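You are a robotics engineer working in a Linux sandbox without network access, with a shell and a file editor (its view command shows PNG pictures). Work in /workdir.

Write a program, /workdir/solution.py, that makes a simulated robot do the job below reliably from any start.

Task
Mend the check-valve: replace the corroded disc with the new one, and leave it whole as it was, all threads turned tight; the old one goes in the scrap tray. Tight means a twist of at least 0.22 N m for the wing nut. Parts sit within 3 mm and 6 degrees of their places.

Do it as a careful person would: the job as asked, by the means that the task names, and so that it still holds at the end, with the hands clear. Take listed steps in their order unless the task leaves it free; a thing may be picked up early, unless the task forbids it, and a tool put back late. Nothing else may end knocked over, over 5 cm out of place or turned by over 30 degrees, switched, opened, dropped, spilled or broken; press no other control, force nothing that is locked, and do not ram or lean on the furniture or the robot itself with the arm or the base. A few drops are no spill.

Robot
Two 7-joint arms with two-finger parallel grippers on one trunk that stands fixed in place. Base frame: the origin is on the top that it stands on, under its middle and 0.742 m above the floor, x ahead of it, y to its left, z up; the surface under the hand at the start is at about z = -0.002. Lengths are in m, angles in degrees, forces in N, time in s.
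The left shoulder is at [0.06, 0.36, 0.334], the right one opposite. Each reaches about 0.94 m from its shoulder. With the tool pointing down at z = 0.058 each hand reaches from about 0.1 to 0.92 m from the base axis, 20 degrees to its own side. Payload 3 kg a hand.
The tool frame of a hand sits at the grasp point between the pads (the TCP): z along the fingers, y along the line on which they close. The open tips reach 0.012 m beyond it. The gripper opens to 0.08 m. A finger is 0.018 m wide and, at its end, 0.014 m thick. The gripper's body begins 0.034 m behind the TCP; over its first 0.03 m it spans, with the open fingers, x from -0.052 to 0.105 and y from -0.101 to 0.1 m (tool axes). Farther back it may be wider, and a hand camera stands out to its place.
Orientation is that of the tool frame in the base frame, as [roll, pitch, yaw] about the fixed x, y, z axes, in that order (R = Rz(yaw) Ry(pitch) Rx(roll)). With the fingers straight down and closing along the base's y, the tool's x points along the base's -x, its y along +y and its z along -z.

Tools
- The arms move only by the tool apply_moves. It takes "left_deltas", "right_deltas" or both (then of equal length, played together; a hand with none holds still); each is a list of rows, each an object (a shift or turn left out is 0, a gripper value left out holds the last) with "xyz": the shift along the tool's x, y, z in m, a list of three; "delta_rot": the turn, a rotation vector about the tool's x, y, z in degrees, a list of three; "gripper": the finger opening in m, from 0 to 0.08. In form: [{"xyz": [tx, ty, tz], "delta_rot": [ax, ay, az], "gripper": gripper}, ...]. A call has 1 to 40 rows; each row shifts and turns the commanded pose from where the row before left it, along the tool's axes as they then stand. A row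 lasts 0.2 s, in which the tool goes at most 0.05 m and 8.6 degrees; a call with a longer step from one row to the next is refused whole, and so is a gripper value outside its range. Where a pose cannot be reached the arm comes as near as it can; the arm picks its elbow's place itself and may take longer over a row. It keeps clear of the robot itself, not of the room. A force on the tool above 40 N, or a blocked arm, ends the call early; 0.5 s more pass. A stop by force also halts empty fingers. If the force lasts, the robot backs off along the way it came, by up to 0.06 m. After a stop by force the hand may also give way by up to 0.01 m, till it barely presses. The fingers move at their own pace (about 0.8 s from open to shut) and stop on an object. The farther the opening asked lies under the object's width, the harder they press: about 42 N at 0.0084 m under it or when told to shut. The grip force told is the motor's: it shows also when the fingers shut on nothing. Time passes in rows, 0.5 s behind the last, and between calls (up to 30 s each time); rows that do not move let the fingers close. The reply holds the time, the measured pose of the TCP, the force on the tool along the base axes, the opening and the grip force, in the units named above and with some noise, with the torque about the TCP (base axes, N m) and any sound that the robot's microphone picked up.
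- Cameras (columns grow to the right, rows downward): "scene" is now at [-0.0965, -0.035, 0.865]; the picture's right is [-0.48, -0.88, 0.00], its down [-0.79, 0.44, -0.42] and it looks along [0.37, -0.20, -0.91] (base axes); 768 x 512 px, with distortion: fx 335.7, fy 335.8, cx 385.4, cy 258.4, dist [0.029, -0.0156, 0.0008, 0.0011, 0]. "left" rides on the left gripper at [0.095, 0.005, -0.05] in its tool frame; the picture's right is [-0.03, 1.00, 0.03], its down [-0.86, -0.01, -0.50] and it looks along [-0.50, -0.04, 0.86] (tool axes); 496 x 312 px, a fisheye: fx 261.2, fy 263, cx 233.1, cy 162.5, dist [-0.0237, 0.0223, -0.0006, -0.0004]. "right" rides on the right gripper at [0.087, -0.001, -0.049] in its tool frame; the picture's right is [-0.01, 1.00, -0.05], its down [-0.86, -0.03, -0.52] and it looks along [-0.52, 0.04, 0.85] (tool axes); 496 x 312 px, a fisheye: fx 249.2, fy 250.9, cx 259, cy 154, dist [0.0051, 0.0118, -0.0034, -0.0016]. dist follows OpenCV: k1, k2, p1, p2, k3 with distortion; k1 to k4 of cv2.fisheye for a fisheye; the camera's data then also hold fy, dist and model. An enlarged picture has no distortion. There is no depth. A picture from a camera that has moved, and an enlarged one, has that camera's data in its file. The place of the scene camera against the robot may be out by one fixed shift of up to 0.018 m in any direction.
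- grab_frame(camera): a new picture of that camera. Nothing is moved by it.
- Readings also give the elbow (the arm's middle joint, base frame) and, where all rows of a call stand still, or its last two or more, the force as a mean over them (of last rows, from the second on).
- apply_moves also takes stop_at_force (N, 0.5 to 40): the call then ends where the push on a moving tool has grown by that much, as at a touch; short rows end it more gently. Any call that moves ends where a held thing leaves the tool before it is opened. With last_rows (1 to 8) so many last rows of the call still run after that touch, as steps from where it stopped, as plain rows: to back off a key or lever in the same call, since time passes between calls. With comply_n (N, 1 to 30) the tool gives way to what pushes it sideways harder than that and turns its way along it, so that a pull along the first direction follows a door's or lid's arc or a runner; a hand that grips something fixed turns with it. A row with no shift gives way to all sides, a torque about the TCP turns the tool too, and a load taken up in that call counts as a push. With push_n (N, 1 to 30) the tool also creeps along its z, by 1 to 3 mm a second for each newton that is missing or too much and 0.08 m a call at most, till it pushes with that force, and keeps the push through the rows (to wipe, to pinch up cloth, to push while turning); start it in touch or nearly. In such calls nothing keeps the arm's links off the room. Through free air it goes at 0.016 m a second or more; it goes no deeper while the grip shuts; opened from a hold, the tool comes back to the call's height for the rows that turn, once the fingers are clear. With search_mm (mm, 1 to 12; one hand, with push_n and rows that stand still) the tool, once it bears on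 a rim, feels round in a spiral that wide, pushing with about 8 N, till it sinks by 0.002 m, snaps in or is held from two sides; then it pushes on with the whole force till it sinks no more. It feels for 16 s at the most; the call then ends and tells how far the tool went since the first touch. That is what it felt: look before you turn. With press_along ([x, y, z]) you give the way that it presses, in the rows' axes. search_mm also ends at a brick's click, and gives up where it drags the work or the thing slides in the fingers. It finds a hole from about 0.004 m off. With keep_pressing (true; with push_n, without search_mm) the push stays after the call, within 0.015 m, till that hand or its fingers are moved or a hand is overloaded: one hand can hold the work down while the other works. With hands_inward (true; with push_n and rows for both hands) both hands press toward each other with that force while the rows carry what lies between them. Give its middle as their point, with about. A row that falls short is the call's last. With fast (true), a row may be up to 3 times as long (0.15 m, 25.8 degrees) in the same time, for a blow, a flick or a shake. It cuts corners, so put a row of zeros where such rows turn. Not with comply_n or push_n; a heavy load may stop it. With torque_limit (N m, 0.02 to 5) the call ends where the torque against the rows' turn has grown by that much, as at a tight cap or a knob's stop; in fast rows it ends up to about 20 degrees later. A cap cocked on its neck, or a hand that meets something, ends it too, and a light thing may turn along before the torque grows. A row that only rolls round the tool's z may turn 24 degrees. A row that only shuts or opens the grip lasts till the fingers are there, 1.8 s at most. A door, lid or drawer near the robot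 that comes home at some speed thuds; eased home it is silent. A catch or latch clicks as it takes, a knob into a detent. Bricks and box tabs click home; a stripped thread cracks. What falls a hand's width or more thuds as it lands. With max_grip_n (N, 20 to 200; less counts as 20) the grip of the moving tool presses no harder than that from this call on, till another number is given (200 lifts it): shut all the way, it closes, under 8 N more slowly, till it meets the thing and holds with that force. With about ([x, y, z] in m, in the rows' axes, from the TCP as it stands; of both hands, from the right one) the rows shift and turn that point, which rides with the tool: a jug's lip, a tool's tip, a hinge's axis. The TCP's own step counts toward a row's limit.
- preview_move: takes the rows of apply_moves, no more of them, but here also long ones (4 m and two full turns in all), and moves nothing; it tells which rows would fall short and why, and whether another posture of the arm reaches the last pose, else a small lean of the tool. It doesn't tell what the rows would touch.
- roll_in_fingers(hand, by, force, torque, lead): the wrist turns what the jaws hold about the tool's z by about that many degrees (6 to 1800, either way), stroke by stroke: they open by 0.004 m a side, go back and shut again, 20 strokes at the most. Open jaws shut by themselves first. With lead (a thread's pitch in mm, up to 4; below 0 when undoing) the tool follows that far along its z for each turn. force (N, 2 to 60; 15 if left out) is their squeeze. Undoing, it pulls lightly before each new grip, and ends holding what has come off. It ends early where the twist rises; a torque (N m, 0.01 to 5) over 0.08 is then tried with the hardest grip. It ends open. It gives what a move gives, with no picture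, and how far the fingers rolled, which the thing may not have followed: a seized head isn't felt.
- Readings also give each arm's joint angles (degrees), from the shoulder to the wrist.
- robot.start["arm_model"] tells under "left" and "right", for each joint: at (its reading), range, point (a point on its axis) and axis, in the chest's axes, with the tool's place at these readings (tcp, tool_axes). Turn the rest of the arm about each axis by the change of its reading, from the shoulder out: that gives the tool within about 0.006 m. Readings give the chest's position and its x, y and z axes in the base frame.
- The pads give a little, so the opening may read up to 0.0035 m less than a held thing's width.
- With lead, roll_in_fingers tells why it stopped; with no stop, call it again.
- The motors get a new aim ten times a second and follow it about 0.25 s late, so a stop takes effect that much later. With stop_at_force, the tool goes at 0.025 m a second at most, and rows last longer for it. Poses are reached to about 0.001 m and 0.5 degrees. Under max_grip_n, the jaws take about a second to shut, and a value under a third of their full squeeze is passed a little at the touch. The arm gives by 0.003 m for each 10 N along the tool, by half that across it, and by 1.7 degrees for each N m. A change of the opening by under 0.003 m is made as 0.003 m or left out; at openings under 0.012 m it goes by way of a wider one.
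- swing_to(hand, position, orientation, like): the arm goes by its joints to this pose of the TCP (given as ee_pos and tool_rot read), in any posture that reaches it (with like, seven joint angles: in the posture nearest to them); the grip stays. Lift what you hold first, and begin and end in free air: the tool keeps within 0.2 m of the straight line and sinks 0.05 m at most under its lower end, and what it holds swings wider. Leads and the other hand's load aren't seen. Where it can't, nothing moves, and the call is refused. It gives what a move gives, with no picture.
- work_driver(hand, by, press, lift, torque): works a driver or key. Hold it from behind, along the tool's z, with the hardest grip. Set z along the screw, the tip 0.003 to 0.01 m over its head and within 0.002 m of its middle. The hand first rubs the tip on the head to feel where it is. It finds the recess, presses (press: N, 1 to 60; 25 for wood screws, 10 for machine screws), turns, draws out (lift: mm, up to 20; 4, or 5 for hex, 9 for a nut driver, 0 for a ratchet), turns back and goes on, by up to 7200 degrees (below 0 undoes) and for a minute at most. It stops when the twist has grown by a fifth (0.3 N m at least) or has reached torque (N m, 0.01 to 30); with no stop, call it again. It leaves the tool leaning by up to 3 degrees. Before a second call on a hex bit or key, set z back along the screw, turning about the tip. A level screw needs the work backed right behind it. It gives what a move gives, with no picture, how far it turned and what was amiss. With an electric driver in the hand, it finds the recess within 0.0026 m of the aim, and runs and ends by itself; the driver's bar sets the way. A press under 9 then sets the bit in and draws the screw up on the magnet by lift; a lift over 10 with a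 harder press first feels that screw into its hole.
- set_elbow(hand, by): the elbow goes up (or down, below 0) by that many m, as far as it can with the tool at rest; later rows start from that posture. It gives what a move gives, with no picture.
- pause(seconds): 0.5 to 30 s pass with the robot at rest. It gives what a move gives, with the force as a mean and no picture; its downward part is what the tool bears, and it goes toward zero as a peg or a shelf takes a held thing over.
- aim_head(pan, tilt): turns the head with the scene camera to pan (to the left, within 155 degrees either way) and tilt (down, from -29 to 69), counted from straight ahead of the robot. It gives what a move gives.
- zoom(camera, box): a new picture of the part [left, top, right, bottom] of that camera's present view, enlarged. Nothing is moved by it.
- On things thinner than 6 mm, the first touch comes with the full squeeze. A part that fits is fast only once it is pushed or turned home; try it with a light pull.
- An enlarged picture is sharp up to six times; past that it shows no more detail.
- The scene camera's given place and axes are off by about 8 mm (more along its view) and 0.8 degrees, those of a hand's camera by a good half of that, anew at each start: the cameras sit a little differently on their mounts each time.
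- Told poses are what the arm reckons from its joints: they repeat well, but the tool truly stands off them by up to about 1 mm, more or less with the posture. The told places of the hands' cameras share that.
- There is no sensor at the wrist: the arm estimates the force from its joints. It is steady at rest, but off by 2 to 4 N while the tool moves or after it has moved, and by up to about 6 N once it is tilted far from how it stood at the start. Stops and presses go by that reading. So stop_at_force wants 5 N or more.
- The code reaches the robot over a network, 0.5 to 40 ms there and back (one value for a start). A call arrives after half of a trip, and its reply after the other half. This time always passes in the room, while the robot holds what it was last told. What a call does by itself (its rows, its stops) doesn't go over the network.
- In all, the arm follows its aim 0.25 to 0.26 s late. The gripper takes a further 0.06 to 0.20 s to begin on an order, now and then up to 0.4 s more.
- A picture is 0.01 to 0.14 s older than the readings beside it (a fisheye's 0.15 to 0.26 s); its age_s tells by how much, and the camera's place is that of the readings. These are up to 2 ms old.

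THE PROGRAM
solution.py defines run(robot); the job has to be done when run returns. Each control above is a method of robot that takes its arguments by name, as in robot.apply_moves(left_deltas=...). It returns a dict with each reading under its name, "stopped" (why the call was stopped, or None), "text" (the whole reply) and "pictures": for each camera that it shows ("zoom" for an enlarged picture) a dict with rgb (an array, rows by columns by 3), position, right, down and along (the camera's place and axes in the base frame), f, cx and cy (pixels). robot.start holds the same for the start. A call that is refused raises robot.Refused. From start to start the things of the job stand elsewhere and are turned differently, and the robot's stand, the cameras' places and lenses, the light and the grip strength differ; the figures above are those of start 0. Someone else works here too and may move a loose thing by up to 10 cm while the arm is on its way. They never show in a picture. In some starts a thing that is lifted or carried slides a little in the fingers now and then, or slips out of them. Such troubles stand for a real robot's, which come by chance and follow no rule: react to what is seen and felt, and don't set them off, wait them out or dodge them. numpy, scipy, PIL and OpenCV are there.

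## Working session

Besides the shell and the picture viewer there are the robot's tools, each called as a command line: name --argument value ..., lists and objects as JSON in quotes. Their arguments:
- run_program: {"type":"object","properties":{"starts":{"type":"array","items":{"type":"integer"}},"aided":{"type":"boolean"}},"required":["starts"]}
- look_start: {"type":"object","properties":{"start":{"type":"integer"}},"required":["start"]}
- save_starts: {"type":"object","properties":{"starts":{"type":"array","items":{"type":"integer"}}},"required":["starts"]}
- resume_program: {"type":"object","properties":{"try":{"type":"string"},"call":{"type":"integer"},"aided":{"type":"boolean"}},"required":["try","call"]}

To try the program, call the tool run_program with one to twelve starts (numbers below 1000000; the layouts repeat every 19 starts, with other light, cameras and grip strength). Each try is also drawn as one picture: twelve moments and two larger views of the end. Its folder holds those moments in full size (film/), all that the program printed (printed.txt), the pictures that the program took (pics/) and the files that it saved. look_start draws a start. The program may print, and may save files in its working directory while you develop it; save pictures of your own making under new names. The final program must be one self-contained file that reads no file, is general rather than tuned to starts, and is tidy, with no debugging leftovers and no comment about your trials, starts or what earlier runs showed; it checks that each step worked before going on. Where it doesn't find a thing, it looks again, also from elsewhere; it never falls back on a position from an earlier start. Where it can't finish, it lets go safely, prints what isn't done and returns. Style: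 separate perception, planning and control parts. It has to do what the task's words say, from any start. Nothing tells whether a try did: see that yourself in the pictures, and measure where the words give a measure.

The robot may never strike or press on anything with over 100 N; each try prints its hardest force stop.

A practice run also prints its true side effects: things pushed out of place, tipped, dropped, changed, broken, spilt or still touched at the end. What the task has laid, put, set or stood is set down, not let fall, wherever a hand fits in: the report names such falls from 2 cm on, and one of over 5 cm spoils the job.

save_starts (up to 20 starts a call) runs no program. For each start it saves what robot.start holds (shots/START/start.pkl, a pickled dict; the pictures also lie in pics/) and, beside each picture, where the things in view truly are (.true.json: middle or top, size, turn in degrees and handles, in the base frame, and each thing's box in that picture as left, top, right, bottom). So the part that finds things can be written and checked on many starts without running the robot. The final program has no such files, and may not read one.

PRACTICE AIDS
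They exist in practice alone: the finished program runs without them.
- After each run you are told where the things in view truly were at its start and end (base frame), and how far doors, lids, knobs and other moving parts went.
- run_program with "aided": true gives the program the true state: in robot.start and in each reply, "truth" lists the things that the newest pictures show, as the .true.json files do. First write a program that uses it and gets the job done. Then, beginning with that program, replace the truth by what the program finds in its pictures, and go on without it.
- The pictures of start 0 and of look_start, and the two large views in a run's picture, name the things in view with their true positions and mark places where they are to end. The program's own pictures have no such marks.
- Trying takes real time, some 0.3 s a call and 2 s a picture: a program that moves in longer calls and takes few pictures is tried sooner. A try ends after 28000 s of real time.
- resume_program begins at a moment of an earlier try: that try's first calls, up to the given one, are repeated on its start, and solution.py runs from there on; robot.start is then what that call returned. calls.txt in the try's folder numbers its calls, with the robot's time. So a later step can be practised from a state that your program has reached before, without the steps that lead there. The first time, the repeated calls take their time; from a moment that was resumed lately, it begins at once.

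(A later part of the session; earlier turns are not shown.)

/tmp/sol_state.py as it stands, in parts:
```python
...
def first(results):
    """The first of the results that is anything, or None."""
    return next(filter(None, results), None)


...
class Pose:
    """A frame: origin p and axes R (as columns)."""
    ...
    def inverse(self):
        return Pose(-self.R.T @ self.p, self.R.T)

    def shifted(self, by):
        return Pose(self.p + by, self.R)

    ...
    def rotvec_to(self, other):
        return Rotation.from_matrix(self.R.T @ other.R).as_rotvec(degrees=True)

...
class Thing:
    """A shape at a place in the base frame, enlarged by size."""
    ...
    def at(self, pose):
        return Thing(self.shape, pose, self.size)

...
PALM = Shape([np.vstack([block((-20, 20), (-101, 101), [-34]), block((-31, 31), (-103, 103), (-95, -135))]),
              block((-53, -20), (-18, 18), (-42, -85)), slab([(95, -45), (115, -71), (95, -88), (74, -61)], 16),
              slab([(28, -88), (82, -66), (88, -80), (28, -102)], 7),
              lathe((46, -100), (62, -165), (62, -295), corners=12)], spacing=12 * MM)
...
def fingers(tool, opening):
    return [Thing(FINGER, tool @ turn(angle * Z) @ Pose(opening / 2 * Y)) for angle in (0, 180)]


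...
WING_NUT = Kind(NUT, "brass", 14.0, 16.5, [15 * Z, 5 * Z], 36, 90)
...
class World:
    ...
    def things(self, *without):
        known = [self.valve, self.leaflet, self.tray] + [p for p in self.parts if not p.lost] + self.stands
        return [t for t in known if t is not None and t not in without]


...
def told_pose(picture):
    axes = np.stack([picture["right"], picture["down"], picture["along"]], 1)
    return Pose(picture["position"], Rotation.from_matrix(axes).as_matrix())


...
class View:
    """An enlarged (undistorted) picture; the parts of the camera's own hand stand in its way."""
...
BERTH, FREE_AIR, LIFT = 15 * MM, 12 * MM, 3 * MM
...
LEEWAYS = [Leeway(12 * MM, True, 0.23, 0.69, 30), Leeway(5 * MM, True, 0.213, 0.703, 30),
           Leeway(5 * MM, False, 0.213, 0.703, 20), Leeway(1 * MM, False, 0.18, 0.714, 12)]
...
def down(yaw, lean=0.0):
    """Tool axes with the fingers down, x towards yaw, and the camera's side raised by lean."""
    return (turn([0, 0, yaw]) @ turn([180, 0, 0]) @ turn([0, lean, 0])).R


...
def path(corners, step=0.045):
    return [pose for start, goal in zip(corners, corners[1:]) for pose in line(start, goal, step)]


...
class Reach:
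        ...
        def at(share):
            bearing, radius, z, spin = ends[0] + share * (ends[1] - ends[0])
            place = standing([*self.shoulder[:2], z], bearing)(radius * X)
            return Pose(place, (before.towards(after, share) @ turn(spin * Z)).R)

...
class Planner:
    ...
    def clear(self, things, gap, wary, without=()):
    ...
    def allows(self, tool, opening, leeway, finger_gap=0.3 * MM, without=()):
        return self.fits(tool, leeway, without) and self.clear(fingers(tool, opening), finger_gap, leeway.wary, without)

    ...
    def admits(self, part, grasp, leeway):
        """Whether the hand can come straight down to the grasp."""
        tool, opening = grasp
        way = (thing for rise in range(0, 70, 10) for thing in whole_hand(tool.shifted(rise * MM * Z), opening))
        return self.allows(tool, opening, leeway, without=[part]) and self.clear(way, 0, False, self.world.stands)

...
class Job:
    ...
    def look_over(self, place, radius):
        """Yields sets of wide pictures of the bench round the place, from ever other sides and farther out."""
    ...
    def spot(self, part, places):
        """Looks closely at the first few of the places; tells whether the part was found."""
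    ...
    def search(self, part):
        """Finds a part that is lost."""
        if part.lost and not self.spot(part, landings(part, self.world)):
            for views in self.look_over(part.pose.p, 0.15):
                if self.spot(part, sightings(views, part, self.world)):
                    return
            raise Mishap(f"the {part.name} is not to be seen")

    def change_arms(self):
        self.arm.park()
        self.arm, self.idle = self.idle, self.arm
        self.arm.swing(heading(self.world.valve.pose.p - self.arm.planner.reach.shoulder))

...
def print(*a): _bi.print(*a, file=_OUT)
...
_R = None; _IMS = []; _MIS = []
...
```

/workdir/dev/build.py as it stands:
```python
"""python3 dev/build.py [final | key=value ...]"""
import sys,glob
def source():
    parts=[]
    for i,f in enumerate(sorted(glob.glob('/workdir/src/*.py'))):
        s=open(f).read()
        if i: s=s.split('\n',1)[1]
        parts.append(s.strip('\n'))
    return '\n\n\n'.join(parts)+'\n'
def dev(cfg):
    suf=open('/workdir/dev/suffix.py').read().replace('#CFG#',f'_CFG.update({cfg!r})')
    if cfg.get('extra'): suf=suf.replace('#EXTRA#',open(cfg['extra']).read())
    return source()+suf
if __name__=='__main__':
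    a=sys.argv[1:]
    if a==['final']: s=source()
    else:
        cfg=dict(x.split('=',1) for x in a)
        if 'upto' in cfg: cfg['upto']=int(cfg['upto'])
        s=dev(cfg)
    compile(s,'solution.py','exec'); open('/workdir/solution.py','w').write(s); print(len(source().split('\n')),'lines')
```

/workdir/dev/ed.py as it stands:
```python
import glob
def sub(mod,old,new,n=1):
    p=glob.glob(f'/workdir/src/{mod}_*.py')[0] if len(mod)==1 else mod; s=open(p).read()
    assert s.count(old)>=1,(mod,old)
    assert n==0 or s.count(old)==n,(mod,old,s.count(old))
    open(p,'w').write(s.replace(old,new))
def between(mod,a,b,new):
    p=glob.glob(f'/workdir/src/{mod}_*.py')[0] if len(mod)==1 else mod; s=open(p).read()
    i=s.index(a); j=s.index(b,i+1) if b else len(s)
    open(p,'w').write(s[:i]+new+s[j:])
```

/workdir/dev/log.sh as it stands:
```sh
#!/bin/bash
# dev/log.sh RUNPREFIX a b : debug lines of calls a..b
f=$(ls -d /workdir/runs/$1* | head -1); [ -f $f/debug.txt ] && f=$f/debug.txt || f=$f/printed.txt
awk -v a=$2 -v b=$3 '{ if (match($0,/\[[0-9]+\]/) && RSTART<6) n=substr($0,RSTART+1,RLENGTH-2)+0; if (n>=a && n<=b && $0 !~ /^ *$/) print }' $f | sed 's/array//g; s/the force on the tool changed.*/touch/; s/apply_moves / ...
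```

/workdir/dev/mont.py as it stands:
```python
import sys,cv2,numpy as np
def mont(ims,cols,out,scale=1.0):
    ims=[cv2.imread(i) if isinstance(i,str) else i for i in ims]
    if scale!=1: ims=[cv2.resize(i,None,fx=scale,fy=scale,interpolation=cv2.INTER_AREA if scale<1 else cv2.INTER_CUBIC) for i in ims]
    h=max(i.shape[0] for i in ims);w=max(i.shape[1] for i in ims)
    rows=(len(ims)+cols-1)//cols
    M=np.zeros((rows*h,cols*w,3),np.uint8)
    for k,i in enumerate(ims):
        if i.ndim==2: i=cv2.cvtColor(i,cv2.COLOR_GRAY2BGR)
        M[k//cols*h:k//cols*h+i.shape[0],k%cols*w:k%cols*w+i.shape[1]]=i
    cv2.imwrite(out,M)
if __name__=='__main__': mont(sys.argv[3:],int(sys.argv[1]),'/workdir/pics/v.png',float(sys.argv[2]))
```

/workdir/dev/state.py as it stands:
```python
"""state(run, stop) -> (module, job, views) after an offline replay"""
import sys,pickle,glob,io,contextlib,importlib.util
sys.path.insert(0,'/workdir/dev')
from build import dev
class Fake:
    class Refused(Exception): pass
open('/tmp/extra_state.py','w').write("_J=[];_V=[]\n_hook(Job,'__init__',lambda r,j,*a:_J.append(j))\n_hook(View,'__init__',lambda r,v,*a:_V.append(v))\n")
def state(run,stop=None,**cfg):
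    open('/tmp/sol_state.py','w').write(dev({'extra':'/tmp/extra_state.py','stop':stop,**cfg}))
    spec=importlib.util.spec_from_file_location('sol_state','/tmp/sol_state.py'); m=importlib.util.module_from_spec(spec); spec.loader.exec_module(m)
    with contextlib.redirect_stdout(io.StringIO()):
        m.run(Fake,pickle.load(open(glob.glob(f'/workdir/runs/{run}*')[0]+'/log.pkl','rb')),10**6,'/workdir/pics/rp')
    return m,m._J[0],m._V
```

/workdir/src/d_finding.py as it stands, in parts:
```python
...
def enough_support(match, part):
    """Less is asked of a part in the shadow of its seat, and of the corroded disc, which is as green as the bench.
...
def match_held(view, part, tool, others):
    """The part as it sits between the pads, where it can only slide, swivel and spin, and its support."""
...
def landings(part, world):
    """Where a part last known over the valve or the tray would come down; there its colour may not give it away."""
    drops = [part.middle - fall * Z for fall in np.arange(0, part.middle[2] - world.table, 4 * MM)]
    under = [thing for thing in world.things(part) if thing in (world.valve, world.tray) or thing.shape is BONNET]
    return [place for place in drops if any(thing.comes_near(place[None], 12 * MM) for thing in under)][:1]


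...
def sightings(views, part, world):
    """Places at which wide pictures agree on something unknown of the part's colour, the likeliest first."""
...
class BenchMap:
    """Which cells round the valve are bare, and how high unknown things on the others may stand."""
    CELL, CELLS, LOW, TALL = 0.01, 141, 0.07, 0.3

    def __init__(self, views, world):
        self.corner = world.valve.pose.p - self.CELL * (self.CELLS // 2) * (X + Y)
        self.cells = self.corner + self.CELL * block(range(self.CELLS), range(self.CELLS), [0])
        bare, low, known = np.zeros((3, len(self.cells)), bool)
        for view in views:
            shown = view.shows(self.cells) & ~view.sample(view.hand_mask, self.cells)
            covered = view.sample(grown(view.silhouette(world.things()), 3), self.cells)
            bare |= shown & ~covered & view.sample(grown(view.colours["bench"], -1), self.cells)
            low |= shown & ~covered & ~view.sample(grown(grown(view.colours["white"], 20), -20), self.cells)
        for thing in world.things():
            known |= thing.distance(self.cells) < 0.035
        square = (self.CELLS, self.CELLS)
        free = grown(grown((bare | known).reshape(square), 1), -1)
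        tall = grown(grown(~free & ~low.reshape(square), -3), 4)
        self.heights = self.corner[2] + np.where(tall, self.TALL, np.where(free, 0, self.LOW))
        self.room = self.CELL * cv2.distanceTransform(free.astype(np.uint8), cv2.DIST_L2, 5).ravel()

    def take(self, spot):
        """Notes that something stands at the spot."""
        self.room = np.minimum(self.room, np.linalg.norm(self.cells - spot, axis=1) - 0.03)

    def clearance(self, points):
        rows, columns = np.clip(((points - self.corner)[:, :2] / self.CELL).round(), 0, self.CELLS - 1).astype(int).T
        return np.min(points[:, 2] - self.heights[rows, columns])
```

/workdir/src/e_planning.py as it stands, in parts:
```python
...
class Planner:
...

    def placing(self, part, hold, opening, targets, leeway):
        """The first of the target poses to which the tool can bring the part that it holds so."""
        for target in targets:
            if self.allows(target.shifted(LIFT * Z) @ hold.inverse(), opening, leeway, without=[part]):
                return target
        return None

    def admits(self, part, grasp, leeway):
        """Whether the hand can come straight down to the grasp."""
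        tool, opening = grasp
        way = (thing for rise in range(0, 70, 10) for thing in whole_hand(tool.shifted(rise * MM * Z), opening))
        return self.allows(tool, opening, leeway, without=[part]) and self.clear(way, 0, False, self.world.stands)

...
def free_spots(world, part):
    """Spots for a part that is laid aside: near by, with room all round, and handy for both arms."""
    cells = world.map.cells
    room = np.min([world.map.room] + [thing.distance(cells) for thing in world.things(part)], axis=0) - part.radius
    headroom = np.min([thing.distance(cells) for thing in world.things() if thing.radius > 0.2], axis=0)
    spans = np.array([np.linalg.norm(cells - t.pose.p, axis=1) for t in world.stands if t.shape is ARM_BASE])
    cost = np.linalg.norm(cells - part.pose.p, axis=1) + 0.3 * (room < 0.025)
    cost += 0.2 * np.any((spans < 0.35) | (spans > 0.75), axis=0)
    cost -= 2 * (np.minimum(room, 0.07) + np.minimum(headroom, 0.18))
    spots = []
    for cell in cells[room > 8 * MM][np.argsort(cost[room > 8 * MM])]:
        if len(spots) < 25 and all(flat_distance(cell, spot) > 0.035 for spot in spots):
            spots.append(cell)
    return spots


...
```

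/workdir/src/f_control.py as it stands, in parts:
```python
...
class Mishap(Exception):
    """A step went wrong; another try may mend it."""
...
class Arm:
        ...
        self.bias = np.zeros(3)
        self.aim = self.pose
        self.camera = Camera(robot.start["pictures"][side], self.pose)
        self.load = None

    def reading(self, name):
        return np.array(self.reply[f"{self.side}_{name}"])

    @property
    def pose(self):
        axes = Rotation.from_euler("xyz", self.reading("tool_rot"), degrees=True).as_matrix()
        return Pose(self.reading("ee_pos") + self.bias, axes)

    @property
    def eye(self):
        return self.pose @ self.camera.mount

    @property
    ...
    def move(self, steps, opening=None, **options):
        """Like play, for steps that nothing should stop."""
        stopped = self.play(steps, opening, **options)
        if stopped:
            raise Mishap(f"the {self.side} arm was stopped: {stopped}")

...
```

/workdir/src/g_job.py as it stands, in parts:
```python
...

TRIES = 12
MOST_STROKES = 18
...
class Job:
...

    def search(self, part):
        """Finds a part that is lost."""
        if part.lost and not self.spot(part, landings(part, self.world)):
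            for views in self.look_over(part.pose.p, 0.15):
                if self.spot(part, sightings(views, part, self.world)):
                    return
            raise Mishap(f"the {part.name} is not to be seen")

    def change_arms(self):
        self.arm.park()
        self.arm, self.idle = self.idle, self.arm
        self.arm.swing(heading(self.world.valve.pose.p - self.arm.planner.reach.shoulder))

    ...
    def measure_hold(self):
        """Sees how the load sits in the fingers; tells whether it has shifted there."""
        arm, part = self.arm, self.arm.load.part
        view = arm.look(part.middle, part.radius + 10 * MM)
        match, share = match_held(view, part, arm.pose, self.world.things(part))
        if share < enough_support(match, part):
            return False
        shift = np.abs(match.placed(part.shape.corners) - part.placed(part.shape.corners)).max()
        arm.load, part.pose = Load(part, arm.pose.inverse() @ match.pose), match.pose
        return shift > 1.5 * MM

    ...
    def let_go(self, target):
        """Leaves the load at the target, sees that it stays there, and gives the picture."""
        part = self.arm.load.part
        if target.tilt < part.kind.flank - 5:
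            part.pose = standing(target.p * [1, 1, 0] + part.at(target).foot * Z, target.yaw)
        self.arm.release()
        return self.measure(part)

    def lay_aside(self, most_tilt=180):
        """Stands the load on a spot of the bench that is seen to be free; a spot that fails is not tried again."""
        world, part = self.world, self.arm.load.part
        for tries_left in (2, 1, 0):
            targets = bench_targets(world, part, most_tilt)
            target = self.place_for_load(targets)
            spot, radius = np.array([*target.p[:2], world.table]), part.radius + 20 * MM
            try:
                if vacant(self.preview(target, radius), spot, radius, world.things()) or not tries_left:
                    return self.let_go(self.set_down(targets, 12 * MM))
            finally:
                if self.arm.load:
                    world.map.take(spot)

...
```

```bash
cd /workdir && cat > /tmp/t90.py <<'EOF'
import sys,glob,json,time; sys.path.insert(0,'/workdir/dev')
from state import state
import numpy as np, cv2
from mont import mont
m,j,V=state('078_start90',None,last=143)
arm=j.arm; part=arm.load.part; hold=arm.load.hold
d='/workdir/runs/076_start90'
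calls=[l.split() for l in open(d+'/calls.txt') if 'zoom' in l]; pics=sorted(glob.glob(d+'/pics/*_zoom.png'))
ims=[]
for c,p in zip(calls[-len(pics):],pics):
    if int(c[0]) in (143,147,150,158,161):
        pic=json.load(open(p[:-4]+'.json')); pic['rgb']=cv2.imread(p)[:,:,::-1]
        # tool pose from the camera: same zoom box as in the dev log
        ref=[v for v in V][-1]
        L=m._R.log; r141=L[141][2]; t141=m.Pose(r141['left_ee_pos'],m.Rotation.from_euler('xyz',r141['left_tool_rot'],degrees=True).as_matrix()) if 'left_ee_pos' in r141 else None
        if t141 is None:
            r=L[140][2]; t141=m.Pose(r['left_ee_pos'],m.Rotation.from_euler('xyz',r['left_tool_rot'],degrees=True).as_matrix())
        rel=m.told_pose(r141['pictures']['zoom']).inverse()@t141
        tool=m.told_pose(pic)@rel
        v=m.View(pic,arm.camera,m.fingers(tool,arm.width)+[m.Thing(m.PALM_FRONT,tool)])
        part.pose=tool@hold; t=time.time()
        match,share=m.match_held(v,part,tool,j.world.things(part))
        print(c[0],share,(match.pose(part.grip)-part.pose(part.grip))@tool.R*1e3,part.pose.rotvec_to(match.pose),time.time()-t)
        ims.append(m._IMS[-1])
mont([cv2.resize(i,(300,300)) for i in ims],5,'/workdir/pics/v.png')
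EOF
python3 /tmp/t90.py
```

```text
143 0.7712857204748758 [ 0.7 -0.1  2.5] [  1.4  11.5 -20.5] 0.6080360412597656
147 0.7502108249875368 [0.9 0.1 2.4] [  1.4  11.7 -20.4] 0.4056379795074463
150 0.7193098975843668 [ 2.8  0.2 15.6] [  0.5  12.3 -23. ] 3.200436592102051
158 0.7249233246651859 [ 2.8  0.2 15.5] [  0.5  12.4 -23.1] 4.344514846801758
161 0.732603320366615 [ 2.7  0.3 15.4] [  0.4  12.3 -23.2] 4.4934611320495605
```

View /workdir/pics/v.png

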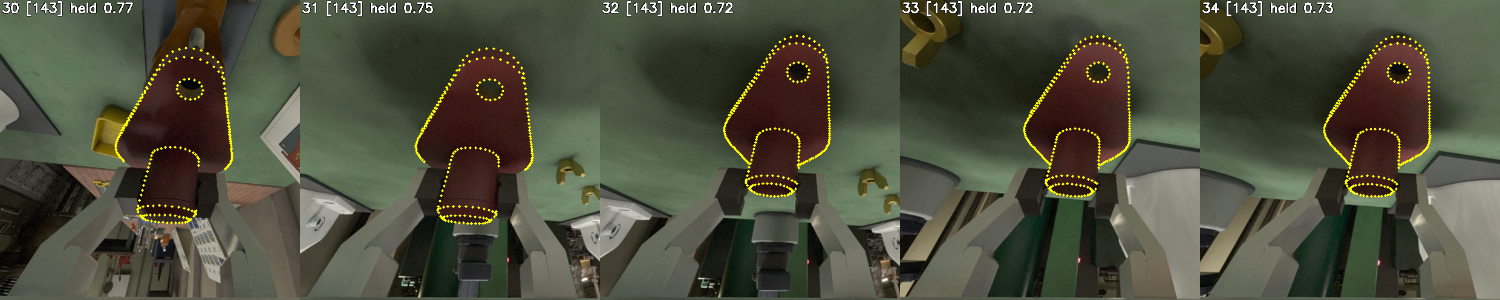

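```bash
cd /workdir/dev && cat > /tmp/e2.py <<'EOF'
from ed import *
between('d','''
    def take(self, spot):''','''
    def clearance(''','''        self.doubts = []
''')
sub('d','''    """Which cells round the valve are bare, and how high unknown things on the others may stand."""''',
 '''    """Which cells round the valve are bare, how high unknown things on the others may stand, and doubtful spots."""''')
sub('e','''    cost -= 2 * (np.minimum(room, 0.07)''','''    cost += sum(np.linalg.norm(cells - doubt, axis=1) < part.radius + 0.04 for doubt in world.map.doubts)
    cost -= 2 * (np.minimum(room, 0.07)''')
sub('g','world.map.take(spot)','world.map.doubts.append(spot)')
sub('g','that is seen to be free; a spot that fails is not tried again."""','that is seen to be free; a spot that fails is shunned after that."""')
between('e','    def placing(','    def admits(','''    def hemmed_in(self, part, target):
        """Whether a wing nut left at the target would leave no room for a hand square to its wings."""
        tools = (Pose(target.p + part.grip, down(target.yaw + yaw)) for yaw in (0, 180))
        return (part.kind is WING_NUT and not part.stays_lying(target)
                and not any(self.clear([Thing(PALM, tool)], LEEWAYS[1].gap, False, [part]) for tool in tools))

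    def placing(self, part, hold, opening, targets, leeway):
        """The first of the target poses to which the tool can bring the part that it holds so."""
        return first(target for target in targets
                     if self.allows(target.shifted(LIFT * Z) @ hold.inverse(), opening, leeway, without=[part])
                     and not self.hemmed_in(part, target))

''')
sub('b','''    @property
    def upright(self):''','''    def stays_lying(self, pose):
        """Whether it would not fall back onto its foot if it were let go in that pose."""
        return pose.tilt > self.kind.flank - 5

    @property
    def upright(self):''')
sub('g','if target.tilt < part.kind.flank - 5:','if not part.stays_lying(target):')
sub('g','''        """Sees how the load sits in the fingers; tells whether it has shifted there."""''',
'''        """Sees how the load sits in the fingers, or else feels that it is still there; tells whether it has shifted."""''')
sub('g','''        if share < enough_support(match, part):
            return False
        shift''','''        if share < enough_support(match, part):
            arm.move([arm.aim])
            return False
        shift''')
between('g','    def search(','    def change_arms(','''    def search(self, part):
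        """Finds a part that is lost: under where it was last, wherever its colour shows, or in its seat."""
        if part.lost:
            seen = (sightings(views, part, self.world) for views in self.look_over(part.pose.p, 0.15))
            hints = itertools.chain([landings(part, self.world)], seen, [[part.at(part.seat).middle]])
            if not any(self.spot(part, places) for places in hints):
                raise Mishap(f"the {part.name} is not to be seen")

''')
sub('g','TRIES = 12','TRIES = 16')
EOF
PYTHONPATH=. python3 /tmp/e2.py; cd ..; awk 'length>120{print FILENAME": "FNR}' src/*.py; sed -n '/^class BenchMap/,$p' src/d_finding.py | tail -12; paste <(sed -n 196,210p runs/076_start89/calls.txt) <(sed -n 196,210p runs/077_start89/calls.txt); dev/log.sh 077_start89 190 215
```

```text
        for thing in world.things():
            known |= thing.distance(self.cells) < 0.035
        square = (self.CELLS, self.CELLS)
        free = grown(grown((bare | known).reshape(square), 1), -1)
        tall = grown(grown(~free & ~low.reshape(square), -3), 4)
        self.heights = self.corner[2] + np.where(tall, self.TALL, np.where(free, 0, self.LOW))
        self.room = self.CELL * cv2.distanceTransform(free.astype(np.uint8), cv2.DIST_L2, 5).ravel()
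        self.doubts = []

    def clearance(self, points):
        rows, columns = np.clip(((points - self.corner)[:, :2] / self.CELL).round(), 0, self.CELLS - 1).astype(int).T
        return np.min(points[:, 2] - self.heights[rows, columns])
196 437.4 s zoom	196 438.7 s zoom
197 442.0 s apply_moves	197 442.5 s apply_moves
198 442.0 s zoom	198 442.5 s zoom
199 444.3 s apply_moves	199 444.8 s apply_moves
200 446.2 s apply_moves	200 446.7 s apply_moves
201 447.2 s apply_moves	201 447.6 s apply_moves
202 448.7 s apply_moves	202 449.2 s apply_moves
203 448.8 s zoom	203 449.2 s zoom
204 450.9 s apply_moves	204 454.3 s apply_moves
205 452.2 s apply_moves	205 454.3 s zoom
206 456.1 s apply_moves	206 458.5 s apply_moves
207 456.1 s zoom	207 463.9 s apply_moves
208 457.6 s set_elbow	208 470.0 s apply_moves
209 460.7 s apply_moves	209 470.8 s apply_moves
210 460.8 s zoom	210 472.4 s apply_moves
[191] 429s held bonnet shift [-0.7 -0.5 0.3] turn [-0. -0.6 -0.3] sup 0.68 err [-1.1 -0.9 0.6] yaw 0.0 tilt 0.7/0 #44
 [192] stopped in row 15 (left hand): touch
 [193] stopped in row 10 (left hand): touch
[193] 436s lowered, left 0.7 F [ 0. 0.4 -3.3]
[196] 439s match bonnet [ 385.1 -251.1 67.7] yaw -90.2 sup 0.64 err [-0.9 -1.1 -0.3] yaw -0.2 tilt 0.0/0 #45
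[196] 439s == screw_on wing nut left
[198] 442s match wing nut [356.1 -61.8 -0.9] yaw 114.6 sup 0.83 err [ 0.1 -1.8 -0.5] yaw -0.4 tilt 0.0/0 #46
[203] 449s held wing nut shift [ 0.5 0.1 -0.9] turn [-0.1 -0.2 0.6] sup 0.78 err [-0.1 -1.7 1.2] yaw -1.0 tilt 0.2/0 #47
[205] 454s held wing nut shift [-0.3 -0.1 0.1] turn [ 0. 0.2 -0.5] sup 0.83 err [-0.5 0. 0.7] yaw -1.3 tilt 0.3/0 #48
 [206] stopped in row 16 (left hand): touch
[206] 458s lowered, left -1.0 F [ 0.3 0.9 -0.5]
 [207] the left tool went since the first touch: [0.0, 0.0, -0.0001] stopped in row 2 (left hand): it sank and bears again, or is held from two sides; is now the measured one
[207] 464s felt [-0.1 -0.1 7.1] F [-0.6 1.3 -0.5] err [-0.6 -0.5 0.5] yaw -1.2 tilt 0.4/0
[209] 471s tug False dz -4.0 F [-2.3 -1.3 -7.1] err [-2.4 -0.6 0.2] yaw -1.7 tilt 0.4/0
[213] 481s stud h 5.76 (was 5.84) yaw 76 dyaw 0 sup 0.79 err [-0.7 -0.8 0.2] yaw -1.2 tilt 0.0/0 #49
[215] 486s twist 1 90 dz -0.5 h 5.1 w 15.4 F [-4.9 3.2 0. ] T -0.14 err [-0.5 -0.3 0.5] yaw -0.8 tilt 0.0/0
```

```bash
cd /workdir && python3 dev/build.py replay=/workdir/runs/077_start89/log.pkl upto=204 splice=1 stop=screw_on
```

```text
1866 lines
```

resume_program --try "076_start89" --call 204 --aided true

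```text
start 89: the program ran to its end; ended at 663 s after 68 calls; force stops 0; side effects: none; picture: runs/079_start89/film.png
truly, at the start (base frame, m): new disc middle [0.244, -0.171, 0.035], turned -103.0 degrees; valve bonnet middle [0.386, -0.251, 0.09], turned -90.0 degrees; wing nut middle [0.386, -0.194, 0.091], turned -90.0 degrees; wing nut middle [0.386, -0.307, 0.091], turned -90.0 degrees; scrap tray top [0.365, -0.427, 0.003], turned -96.0 degrees; valve leaflet middle [0.633, -0.291, 0.129], turned -91.0 degrees; scrap tray middle [0.365, -0.427, 0.014], turned -96.0 degrees; clamping nut middle [0.282, -0.665, 0.007], turned -67.0 degrees; cap nut middle [0.403, 0.201, 0.029], turned -84.0 degrees; clamping nut middle [0.219, -0.658, 0.007], turned -81.0 degrees
truly, at the end (base frame, m): valve bonnet middle [0.387, -0.25, 0.09], turned -90.0 degrees; wing nut middle [0.386, -0.194, 0.091], turned -18.0 degrees; wing nut middle [0.236, -0.05, 0.011], turned 159.0 degrees; corroded disc middle [0.363, -0.419, 0.039], turned 119.0 degrees; scrap tray top [0.365, -0.427, 0.003], turned -96.0 degrees; valve leaflet middle [0.633, -0.291, 0.129], turned -91.0 degrees; scrap tray middle [0.365, -0.427, 0.014], turned -96.0 degrees; cap nut middle [0.403, 0.201, 0.029], turned -84.0 degrees; copper ring middle [0.327, 0.213, 0.019], turned -127.0 degrees; ring peg middle [0.327, 0.213, 0.011], turned -127.0 degrees
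stopped in row 6 (left hand): the held thing left the tool; the commanded pose is now the measured one []
[204] the wing nut left the fingers
[219] neither hand has room or reach for the wing nut
stop: asked
calls 273 clock 663 real 219 cpu 41
```

```bash
cd /workdir && python3 dev/build.py replay=/workdir/runs/078_start90/log.pkl upto=146 splice=1 stop=scrap
```

```text
1866 lines
```

resume_program --try "076_start90" --call 148 --aided true

```text
start 90: the program ran to its end; ended at 414 s after 29 calls; force stops 1, the hardest at 40 N; side effects: none; picture: runs/080_start90/film.png
truly, at the start (base frame, m): new disc middle [0.454, -0.182, 0.03], turned -79.0 degrees; valve bonnet middle [0.367, -0.239, 0.083], turned -89.0 degrees; wing nut middle [0.366, -0.185, 0.085], turned -165.0 degrees; wing nut middle [0.368, -0.293, 0.085], turned -32.0 degrees; scrap tray top [0.314, -0.415, 0.0], turned -109.0 degrees; valve leaflet middle [0.588, -0.147, 0.121], turned -85.0 degrees; scrap tray middle [0.314, -0.415, 0.01], turned -109.0 degrees; clamping nut middle [0.364, -0.637, 0.004], turned -99.0 degrees; clamping nut middle [0.297, -0.652, 0.004], turned -111.0 degrees; channel plate middle [0.363, -0.768, 0.012], turned -88.0 degrees; channel plate middle [0.461, -0.803, 0.012], turned -92.0 degrees
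truly, at the end (base frame, m): new disc middle [0.454, -0.182, 0.03], turned -79.0 degrees; valve bonnet middle [0.316, 0.041, 0.017], turned 135.0 degrees; wing nut middle [0.295, -0.059, 0.007], turned 165.0 degrees; wing nut middle [0.227, -0.138, 0.007], turned 162.0 degrees; corroded disc middle [0.315, -0.406, 0.034], turned -89.0 degrees; scrap tray top [0.314, -0.415, 0.0], turned -109.0 degrees; scrap tray middle [0.314, -0.415, 0.01], turned -109.0 degrees; clamping nut middle [0.364, -0.637, 0.004], turned -99.0 degrees; clamping nut middle [0.297, -0.652, 0.004], turned -111.0 degrees; valve leaflet middle [0.588, -0.147, 0.121], turned -85.0 degrees; channel plate middle [0.363, -0.768, 0.012], turned -88.0 degrees; channel plate middle [0.263, -0.798, 0.012], turned -89.0 degrees; plate rest middle [0.35, -0.807, 0.003], turned -60.0 degrees; channel plate middle [0.18, -0.8, 0.009], turned -89.0 degrees; channel plate middle [0.461, -0.803, 0.012], turned -92.0 degrees
stopped in row 7 (left hand): the force on the tool changed by as much as was asked; the commanded pose now lies on the row's line, as far along as the tool got []
[147] the bonnet met something on its way down
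stop: asked
calls 176 clock 414 real 95 cpu 22
```

```bash
cd /workdir && python3 dev/build.py replay=/workdir/runs/078_start91/log.pkl upto=145 splice=1 stop=scrap
```

```text
1866 lines
```

resume_program --try "076_start91" --call 144 --aided true

```text
start 91: the program ran to its end; ended at 461 s after 43 calls; force stops 0; side effects: none; picture: runs/081_start91/film.png
truly, at the start (base frame, m): new disc middle [0.166, -0.073, 0.028], turned 167.0 degrees; valve bonnet middle [0.363, -0.201, 0.083], turned -84.0 degrees; wing nut middle [0.357, -0.145, 0.085], turned -25.0 degrees; wing nut middle [0.369, -0.257, 0.086], turned -73.0 degrees; scrap tray top [0.383, -0.441, -0.003], turned -105.0 degrees; scrap tray middle [0.383, -0.441, 0.008], turned -105.0 degrees; clamping nut middle [0.401, -0.604, 0.001], turned -59.0 degrees; clamping nut middle [0.311, -0.608, 0.001], turned -56.0 degrees; valve leaflet middle [0.585, -0.306, 0.124], turned -88.0 degrees; channel plate middle [0.392, -0.758, 0.009], turned -84.0 degrees; plate rest middle [0.373, -0.764, 0.0], turned -108.0 degrees; channel plate middle [0.253, -0.758, 0.009], turned -88.0 degrees; channel plate middle [0.321, -0.788, 0.009], turned -87.0 degrees; cap nut middle [0.358, 0.262, 0.021], turned -27.0 degrees; channel plate middle [0.487, -0.78, 0.009], turned -102.0 degrees
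truly, at the end (base frame, m): new disc middle [0.166, -0.073, 0.028], turned 167.0 degrees; valve bonnet middle [0.522, 0.089, 0.014], turned -85.0 degrees; wing nut middle [0.293, -0.021, 0.004], turned 166.0 degrees; wing nut middle [0.242, -0.06, 0.004], turned 164.0 degrees; corroded disc middle [0.384, -0.434, 0.032], turned 85.0 degrees; scrap tray top [0.383, -0.441, -0.003], turned -105.0 degrees; scrap tray middle [0.383, -0.441, 0.008], turned -105.0 degrees; clamping nut middle [0.401, -0.604, 0.001], turned -59.0 degrees; valve leaflet middle [0.585, -0.306, 0.124], turned -88.0 degrees; channel plate middle [0.392, -0.758, 0.009], turned -84.0 degrees; plate rest middle [0.373, -0.764, 0.0], turned -108.0 degrees; channel plate middle [0.253, -0.758, 0.009], turned -88.0 degrees; channel plate middle [0.487, -0.78, 0.009], turned -102.0 degrees
stopped in row 7 (left hand): the held thing left the tool; the commanded pose is now the measured one []
[145] the left arm was stopped: stopped in row 7 (left hand): the held thing left the tool; the commanded pose
[147] the bonnet left the fingers
stop: asked
calls 189 clock 461 real 135 cpu 37
```

```bash
cd /workdir && python3 dev/build.py
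```

```text
1866 lines
```

run_program --starts '[95,96,97,98,99,100,101,102,103,104,105,106]' --aided true

```text
start 95: the program ran to its end; ended at 989 s after 381 calls; force stops 0; side effects: none; picture: runs/082_start95/film.png
truly, at the start (base frame, m): new disc middle [0.186, -0.095, 0.034], turned 173.0 degrees; valve bonnet middle [0.259, -0.235, 0.089], turned -91.0 degrees; wing nut middle [0.26, -0.179, 0.09], turned -91.0 degrees; wing nut middle [0.258, -0.291, 0.09], turned -91.0 degrees; scrap tray top [0.231, -0.443, 0.002], turned -66.0 degrees; valve leaflet middle [0.469, -0.331, 0.129], turned -86.0 degrees; scrap tray middle [0.231, -0.443, 0.013], turned -66.0 degrees; channel plate middle [0.353, -0.792, 0.011], turned -96.0 degrees
truly, at the end (base frame, m): valve bonnet middle [0.26, -0.235, 0.089], turned -91.0 degrees; wing nut middle [0.26, -0.179, 0.09], turned -4.0 degrees; wing nut middle [0.258, -0.291, 0.09], turned -113.0 degrees; corroded disc middle [0.229, -0.431, 0.038], turned -1.0 degrees; scrap tray top [0.231, -0.443, 0.002], turned -66.0 degrees; injector leaflet middle [0.477, 0.518, 0.129], turned -102.0 degrees; cap nut middle [0.275, 0.225, 0.028], turned -118.0 degrees; nozzle middle [0.243, 0.373, 0.03], turned -153.0 degrees
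[209] the bonnet left the fingers
The valve has its new disc and is closed tight; the corroded disc is in the scrap tray.
calls 382 clock 989 real 1125 cpu 56

start 96: the program ran to its end; ended at 786 s after 328 calls; force stops 0; side effects: none; picture: runs/082_start96/film.png
truly, at the start (base frame, m): new disc middle [0.44, -0.29, 0.032], turned -161.0 degrees; valve bonnet middle [0.352, -0.273, 0.087], turned -97.0 degrees; wing nut middle [0.358, -0.217, 0.088], turned -97.0 degrees; wing nut middle [0.345, -0.33, 0.088], turned -97.0 degrees; scrap tray top [0.276, -0.446, -0.001], turned -108.0 degrees; valve leaflet middle [0.601, -0.356, 0.125], turned -94.0 degrees; scrap tray middle [0.276, -0.446, 0.011], turned -108.0 degrees; clamping nut middle [0.294, -0.67, 0.003], turned -118.0 degrees; cap nut middle [0.385, 0.17, 0.027], turned -102.0 degrees
truly, at the end (base frame, m): new disc middle [0.352, -0.274, 0.059], turned -162.0 degrees; valve bonnet middle [0.352, -0.274, 0.087], turned -97.0 degrees; wing nut middle [0.358, -0.217, 0.088], turned -78.0 degrees; wing nut middle [0.345, -0.33, 0.088], turned 93.0 degrees; corroded disc middle [0.28, -0.447, 0.036], turned -142.0 degrees; scrap tray top [0.276, -0.446, -0.001], turned -108.0 degrees; injector leaflet middle [0.613, 0.383, 0.125], turned -79.0 degrees; nozzle middle [0.461, 0.332, 0.025], turned -142.0 degrees; cap nut middle [0.385, 0.17, 0.027], turned -102.0 degrees; stop disc middle [0.334, 0.28, 0.001], turned -50.0 degrees
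The valve has its new disc and is closed tight; the corroded disc is in the scrap tray.
calls 329 clock 786 real 885 cpu 42

start 97: the program ran to its end; ended at 801 s after 330 calls; force stops 0; side effects: none; picture: runs/082_start97/film.png
truly, at the start (base frame, m): new disc middle [0.361, -0.157, 0.029], turned -102.0 degrees; valve bonnet middle [0.315, -0.302, 0.082], turned -87.0 degrees; wing nut middle [0.313, -0.247, 0.085], turned 171.0 degrees; wing nut middle [0.318, -0.357, 0.085], turned 148.0 degrees; scrap tray top [0.3, -0.479, -0.002], turned -88.0 degrees; valve leaflet middle [0.55, -0.384, 0.132], turned -85.0 degrees; scrap tray middle [0.3, -0.479, 0.009], turned -88.0 degrees; clamping nut middle [0.337, -0.716, 0.002], turned -64.0 degrees
truly, at the end (base frame, m): new disc middle [0.316, -0.302, 0.055], turned -102.0 degrees; valve bonnet middle [0.315, -0.301, 0.082], turned -87.0 degrees; wing nut middle [0.313, -0.247, 0.083], turned -28.0 degrees; wing nut middle [0.318, -0.357, 0.083], turned -91.0 degrees; corroded disc middle [0.298, -0.479, 0.033], turned -88.0 degrees; scrap tray top [0.3, -0.479, -0.002], turned -88.0 degrees; injector leaflet middle [0.475, 0.409, 0.132], turned -88.0 degrees; cap nut middle [0.332, 0.225, 0.021], turned -136.0 degrees; nozzle middle [0.325, 0.3, 0.022], turned -87.0 degrees
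The valve has its new disc and is closed tight; the corroded disc is in the scrap tray.
calls 331 clock 801 real 896 cpu 40

start 98: the program ran to its end; ended at 924 s after 376 calls; force stops 0; side effects: none; picture: runs/082_start98/film.png
truly, at the start (base frame, m): new disc middle [0.387, -0.114, 0.026], turned -1.0 degrees; valve bonnet middle [0.319, -0.259, 0.08], turned -88.0 degrees; wing nut middle [0.318, -0.204, 0.082], turned 104.0 degrees; wing nut middle [0.321, -0.313, 0.08], turned -88.0 degrees; scrap tray top [0.274, -0.417, -0.005], turned -96.0 degrees; valve leaflet middle [0.542, -0.25, 0.116], turned -89.0 degrees; scrap tray middle [0.274, -0.417, 0.006], turned -96.0 degrees; clamping nut middle [0.243, -0.668, -0.001], turned -79.0 degrees
truly, at the end (base frame, m): new disc middle [0.32, -0.259, 0.053], turned 100.0 degrees; valve bonnet middle [0.32, -0.259, 0.079], turned -88.0 degrees; wing nut middle [0.318, -0.204, 0.08], turned 154.0 degrees; wing nut middle [0.321, -0.313, 0.08], turned 63.0 degrees; corroded disc middle [0.303, -0.41, 0.03], turned -73.0 degrees; scrap tray top [0.274, -0.417, -0.005], turned -96.0 degrees; injector leaflet middle [0.491, 0.472, 0.116], turned -88.0 degrees; nozzle middle [0.343, 0.323, 0.022], turned -89.0 degrees; cap nut middle [0.276, 0.28, 0.019], turned -84.0 degrees
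[180] the new disc left the fingers
[195] neither hand has room or reach for the new disc
The valve has its new disc and is closed tight; the corroded disc is in the scrap tray.
calls 377 clock 924 real 1078 cpu 48

start 99: the program ran to its end; ended at 946 s after 367 calls; force stops 0; side effects: none; picture: runs/082_start99/film.png
truly, at the start (base frame, m): new disc middle [0.351, -0.175, 0.027], turned 66.0 degrees; valve bonnet middle [0.361, -0.35, 0.081], turned -95.0 degrees; wing nut middle [0.365, -0.295, 0.082], turned 137.0 degrees; wing nut middle [0.356, -0.405, 0.081], turned -95.0 degrees; scrap tray top [0.384, -0.57, -0.004], turned -97.0 degrees; scrap tray middle [0.384, -0.57, 0.008], turned -97.0 degrees; valve leaflet middle [0.613, -0.326, 0.129], turned -95.0 degrees; clamping nut middle [0.274, -0.752, 0.0], turned -122.0 degrees; cap nut middle [0.404, 0.203, 0.021], turned -109.0 degrees; clamping nut middle [0.183, -0.741, 0.0], turned -81.0 degrees
truly, at the end (base frame, m): new disc middle [0.361, -0.351, 0.053], turned 66.0 degrees; valve bonnet middle [0.362, -0.351, 0.08], turned -95.0 degrees; wing nut middle [0.365, -0.295, 0.081], turned 26.0 degrees; wing nut middle [0.356, -0.405, 0.081], turned 157.0 degrees; corroded disc middle [0.383, -0.571, 0.031], turned -99.0 degrees; scrap tray top [0.384, -0.57, -0.004], turned -97.0 degrees; injector leaflet middle [0.627, 0.368, 0.129], turned -90.0 degrees; nozzle middle [0.452, 0.276, 0.021], turned -157.0 degrees; cap nut middle [0.404, 0.203, 0.021], turned -109.0 degrees; stop disc middle [0.348, 0.282, -0.002], turned -87.0 degrees; parts holder middle [0.394, 0.543, 0.005], turned -94.0 degrees
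[207] the wing nut is not where it was
The valve has its new disc and is closed tight; the corroded disc is in the scrap tray.
calls 368 clock 946 real 1035 cpu 53

start 100: the program ran to its end; ended at 953 s after 372 calls; force stops 0; side effects: none; picture: runs/082_start100/film.png
truly, at the start (base frame, m): new disc middle [0.347, -0.097, 0.027], turned 105.0 degrees; valve bonnet middle [0.361, -0.264, 0.081], turned -86.0 degrees; wing nut middle [0.356, -0.208, 0.083], turned 52.0 degrees; wing nut middle [0.365, -0.319, 0.083], turned 16.0 degrees; scrap tray top [0.326, -0.48, -0.004], turned -97.0 degrees; scrap tray middle [0.326, -0.48, 0.008], turned -97.0 degrees; valve leaflet middle [0.564, -0.322, 0.131], turned -80.0 degrees
truly, at the end (base frame, m): new disc middle [0.361, -0.263, 0.054], turned -148.0 degrees; valve bonnet middle [0.36, -0.263, 0.081], turned -86.0 degrees; wing nut middle [0.356, -0.208, 0.082], turned 164.0 degrees; wing nut middle [0.365, -0.319, 0.082], turned -140.0 degrees; corroded disc middle [0.324, -0.482, 0.031], turned -86.0 degrees; scrap tray top [0.326, -0.48, -0.004], turned -97.0 degrees; injector leaflet middle [0.525, 0.5, 0.131], turned -82.0 degrees; nozzle middle [0.356, 0.357, 0.023], turned -153.0 degrees; cap nut middle [0.322, 0.26, 0.021], turned -38.0 degrees
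[135] the bonnet left the fingers
[187] the new disc is not where it was
The valve has its new disc and is closed tight; the corroded disc is in the scrap tray.
calls 373 clock 953 real 1054 cpu 57

start 101: the program ran to its end; ended at 908 s after 358 calls; force stops 0; side effects: none; picture: runs/082_start101/film.png
truly, at the start (base frame, m): new disc middle [0.27, -0.073, 0.033], turned -179.0 degrees; valve bonnet middle [0.345, -0.24, 0.087], turned -83.0 degrees; wing nut middle [0.339, -0.185, 0.09], turned -167.0 degrees; wing nut middle [0.352, -0.295, 0.09], turned -38.0 degrees; scrap tray top [0.259, -0.447, 0.002], turned -134.0 degrees; valve leaflet middle [0.594, -0.218, 0.134], turned -85.0 degrees; clamping nut middle [0.317, -0.625, 0.006], turned -128.0 degrees; scrap tray middle [0.259, -0.447, 0.012], turned -134.0 degrees
truly, at the end (base frame, m): valve bonnet middle [0.346, -0.239, 0.087], turned -83.0 degrees; wing nut middle [0.339, -0.185, 0.088], turned 18.0 degrees; wing nut middle [0.352, -0.295, 0.088], turned -58.0 degrees; corroded disc middle [0.28, -0.469, 0.037], turned -113.0 degrees; scrap tray top [0.259, -0.447, 0.002], turned -134.0 degrees; injector leaflet middle [0.47, 0.473, 0.134], turned -91.0 degrees; cap nut middle [0.312, 0.276, 0.029], turned -69.0 degrees; nozzle middle [0.321, 0.389, 0.028], turned -109.0 degrees
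[253] the wing nut is not where it was
The valve has its new disc and is closed tight; the corroded disc is in the scrap tray.
calls 359 clock 908 real 1013 cpu 52

start 102: the program ran to its end; ended at 759 s after 313 calls; force stops 0; side effects: none; picture: runs/082_start102/film.png
truly, at the start (base frame, m): new disc middle [0.184, -0.199, 0.036], turned -119.0 degrees; valve bonnet middle [0.378, -0.2, 0.091], turned -84.0 degrees; wing nut middle [0.372, -0.143, 0.093], turned -169.0 degrees; wing nut middle [0.384, -0.256, 0.094], turned 150.0 degrees; scrap tray top [0.354, -0.438, 0.004], turned -41.0 degrees; valve leaflet middle [0.608, -0.264, 0.127], turned -96.0 degrees; scrap tray middle [0.354, -0.438, 0.015], turned -41.0 degrees; clamping nut middle [0.335, -0.612, 0.008], turned -85.0 degrees; clamping nut middle [0.276, -0.616, 0.008], turned -47.0 degrees; plate rest middle [0.399, -0.743, 0.006], turned -71.0 degrees; channel plate middle [0.407, -0.757, 0.015], turned -84.0 degrees; channel plate middle [0.318, -0.766, 0.015], turned -84.0 degrees; channel plate middle [0.535, -0.754, 0.015], turned -87.0 degrees
truly, at the end (base frame, m): valve bonnet middle [0.379, -0.2, 0.091], turned -84.0 degrees; wing nut middle [0.372, -0.143, 0.092], turned 87.0 degrees; wing nut middle [0.384, -0.256, 0.092], turned -26.0 degrees; corroded disc middle [0.345, -0.431, 0.04], turned 108.0 degrees; scrap tray top [0.354, -0.438, 0.004], turned -41.0 degrees; injector leaflet middle [0.495, 0.498, 0.127], turned -72.0 degrees; cap nut middle [0.382, 0.3, 0.031], turned -74.0 degrees; nozzle middle [0.265, 0.344, 0.03], turned -85.0 degrees
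The valve has its new disc and is closed tight; the corroded disc is in the scrap tray.
calls 314 clock 759 real 891 cpu 38

start 103: the program ran to its end; ended at 834 s after 345 calls; force stops 0; side effects: none; picture: runs/082_start103/film.png
truly, at the start (base frame, m): new disc middle [0.264, -0.146, 0.027], turned -137.0 degrees; valve bonnet middle [0.371, -0.196, 0.082], turned -86.0 degrees; wing nut middle [0.367, -0.141, 0.082], turned -86.0 degrees; wing nut middle [0.375, -0.251, 0.084], turned 166.0 degrees; scrap tray top [0.331, -0.417, -0.004], turned -65.0 degrees; valve leaflet middle [0.591, -0.296, 0.123], turned -98.0 degrees; scrap tray middle [0.331, -0.417, 0.006], turned -65.0 degrees; clamping nut middle [0.42, -0.609, 0.0], turned -130.0 degrees; clamping nut middle [0.291, -0.605, 0.0], turned -71.0 degrees
truly, at the end (base frame, m): new disc middle [0.371, -0.197, 0.054], turned -139.0 degrees; valve bonnet middle [0.371, -0.197, 0.081], turned -86.0 degrees; wing nut middle [0.367, -0.141, 0.082], turned 142.0 degrees; wing nut middle [0.375, -0.251, 0.082], turned -149.0 degrees; corroded disc middle [0.328, -0.406, 0.031], turned -86.0 degrees; scrap tray top [0.331, -0.417, -0.004], turned -65.0 degrees; injector leaflet middle [0.501, 0.563, 0.123], turned -83.0 degrees; cap nut middle [0.36, 0.301, 0.025], turned -66.0 degrees; nozzle middle [0.299, 0.435, 0.022], turned -127.0 degrees; stop disc middle [0.296, 0.371, -0.002], turned -60.0 degrees
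[235] the wing nut left the fingers
The valve has its new disc and is closed tight; the corroded disc is in the scrap tray.
calls 346 clock 834 real 936 cpu 48

start 104: the program ran to its end; ended at 756 s after 311 calls; force stops 0; side effects: none; picture: runs/082_start104/film.png
truly, at the start (base frame, m): new disc middle [0.405, -0.091, 0.027], turned -158.0 degrees; valve bonnet middle [0.404, -0.222, 0.083], turned -85.0 degrees; wing nut middle [0.399, -0.166, 0.083], turned -85.0 degrees; wing nut middle [0.409, -0.278, 0.085], turned -178.0 degrees; scrap tray top [0.356, -0.437, -0.005], turned -64.0 degrees; scrap tray middle [0.356, -0.437, 0.006], turned -64.0 degrees; valve leaflet middle [0.638, -0.092, 0.121], turned -89.0 degrees; clamping nut middle [0.417, -0.645, 0.0], turned -92.0 degrees; clamping nut middle [0.349, -0.646, 0.0], turned -76.0 degrees; channel plate middle [0.411, -0.78, 0.008], turned -93.0 degrees
truly, at the end (base frame, m): new disc middle [0.403, -0.222, 0.055], turned -155.0 degrees; valve bonnet middle [0.404, -0.221, 0.082], turned -84.0 degrees; wing nut middle [0.399, -0.166, 0.083], turned -34.0 degrees; wing nut middle [0.409, -0.278, 0.083], turned -109.0 degrees; corroded disc middle [0.352, -0.422, 0.031], turned 125.0 degrees; scrap tray top [0.356, -0.437, -0.005], turned -64.0 degrees; injector leaflet middle [0.525, 0.469, 0.121], turned -67.0 degrees; cap nut middle [0.334, 0.316, 0.021], turned -53.0 degrees; nozzle middle [0.34, 0.388, 0.02], turned -75.0 degrees
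The valve has its new disc and is closed tight; the corroded disc is in the scrap tray.
calls 312 clock 756 real 869 cpu 38

start 105: the program ran to its end; ended at 845 s after 358 calls; force stops 0; side effects: none; picture: runs/082_start105/film.png
truly, at the start (base frame, m): new disc middle [0.239, -0.171, 0.029], turned 147.0 degrees; valve bonnet middle [0.342, -0.281, 0.084], turned -95.0 degrees; wing nut middle [0.347, -0.225, 0.085], turned -95.0 degrees; wing nut middle [0.336, -0.338, 0.086], turned 162.0 degrees; scrap tray top [0.254, -0.472, -0.004], turned -102.0 degrees; valve leaflet middle [0.563, -0.19, 0.127], turned -93.0 degrees; scrap tray middle [0.254, -0.472, 0.008], turned -102.0 degrees; clamping nut middle [0.25, -0.653, 0.0], turned -91.0 degrees; clamping nut middle [0.178, -0.682, 0.0], turned -120.0 degrees; cap nut middle [0.427, 0.216, 0.021], turned -134.0 degrees
truly, at the end (base frame, m): new disc middle [0.342, -0.282, 0.056], turned 147.0 degrees; valve bonnet middle [0.342, -0.281, 0.084], turned -96.0 degrees; wing nut middle [0.347, -0.225, 0.085], turned 169.0 degrees; wing nut middle [0.336, -0.338, 0.085], turned -100.0 degrees; corroded disc middle [0.278, -0.48, 0.033], turned -110.0 degrees; scrap tray top [0.254, -0.472, -0.004], turned -102.0 degrees; injector leaflet middle [0.6, 0.403, 0.127], turned -98.0 degrees; cap nut middle [0.427, 0.216, 0.021], turned -134.0 degrees; nozzle middle [0.371, 0.275, 0.021], turned -87.0 degrees; stop disc middle [0.296, 0.333, -0.002], turned -110.0 degrees; copper ring middle [0.284, 0.266, 0.011], turned -81.0 degrees
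[254] the wing nut left the fingers
[268] neither hand has room or reach for the wing nut
The valve has its new disc and is closed tight; the corroded disc is in the scrap tray.
calls 359 clock 845 real 984 cpu 51

start 106: the program ran to its end; ended at 871 s after 358 calls; force stops 0; side effects: none; picture: runs/082_start106/film.png
truly, at the start (base frame, m): new disc middle [0.485, -0.258, 0.028], turned -71.0 degrees; valve bonnet middle [0.356, -0.297, 0.085], turned -96.0 degrees; wing nut middle [0.362, -0.24, 0.085], turned -96.0 degrees; wing nut middle [0.349, -0.355, 0.086], turned -37.0 degrees; scrap tray top [0.364, -0.522, -0.005], turned -140.0 degrees; scrap tray middle [0.364, -0.522, 0.006], turned -140.0 degrees; valve leaflet middle [0.608, -0.326, 0.116], turned -96.0 degrees; clamping nut middle [0.275, -0.702, -0.001], turned -88.0 degrees; clamping nut middle [0.21, -0.695, -0.001], turned -114.0 degrees
truly, at the end (base frame, m): new disc middle [0.356, -0.297, 0.056], turned -70.0 degrees; valve bonnet middle [0.356, -0.298, 0.084], turned -97.0 degrees; wing nut middle [0.362, -0.24, 0.085], turned -169.0 degrees; wing nut middle [0.349, -0.355, 0.085], turned -97.0 degrees; corroded disc middle [0.36, -0.522, 0.032], turned -95.0 degrees; scrap tray top [0.364, -0.522, -0.005], turned -140.0 degrees; injector leaflet middle [0.627, 0.42, 0.116], turned -88.0 degrees; nozzle middle [0.49, 0.302, 0.021], turned -170.0 degrees; cap nut middle [0.423, 0.202, 0.023], turned -83.0 degrees; copper ring middle [0.353, 0.225, 0.01], turned -96.0 degrees; ring peg middle [0.353, 0.225, 0.002], turned -96.0 degrees; stop disc middle [0.29, 0.333, -0.003], turned -61.0 degrees
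The valve has its new disc and is closed tight; the corroded disc is in the scrap tray.
calls 359 clock 871 real 981 cpu 39
```

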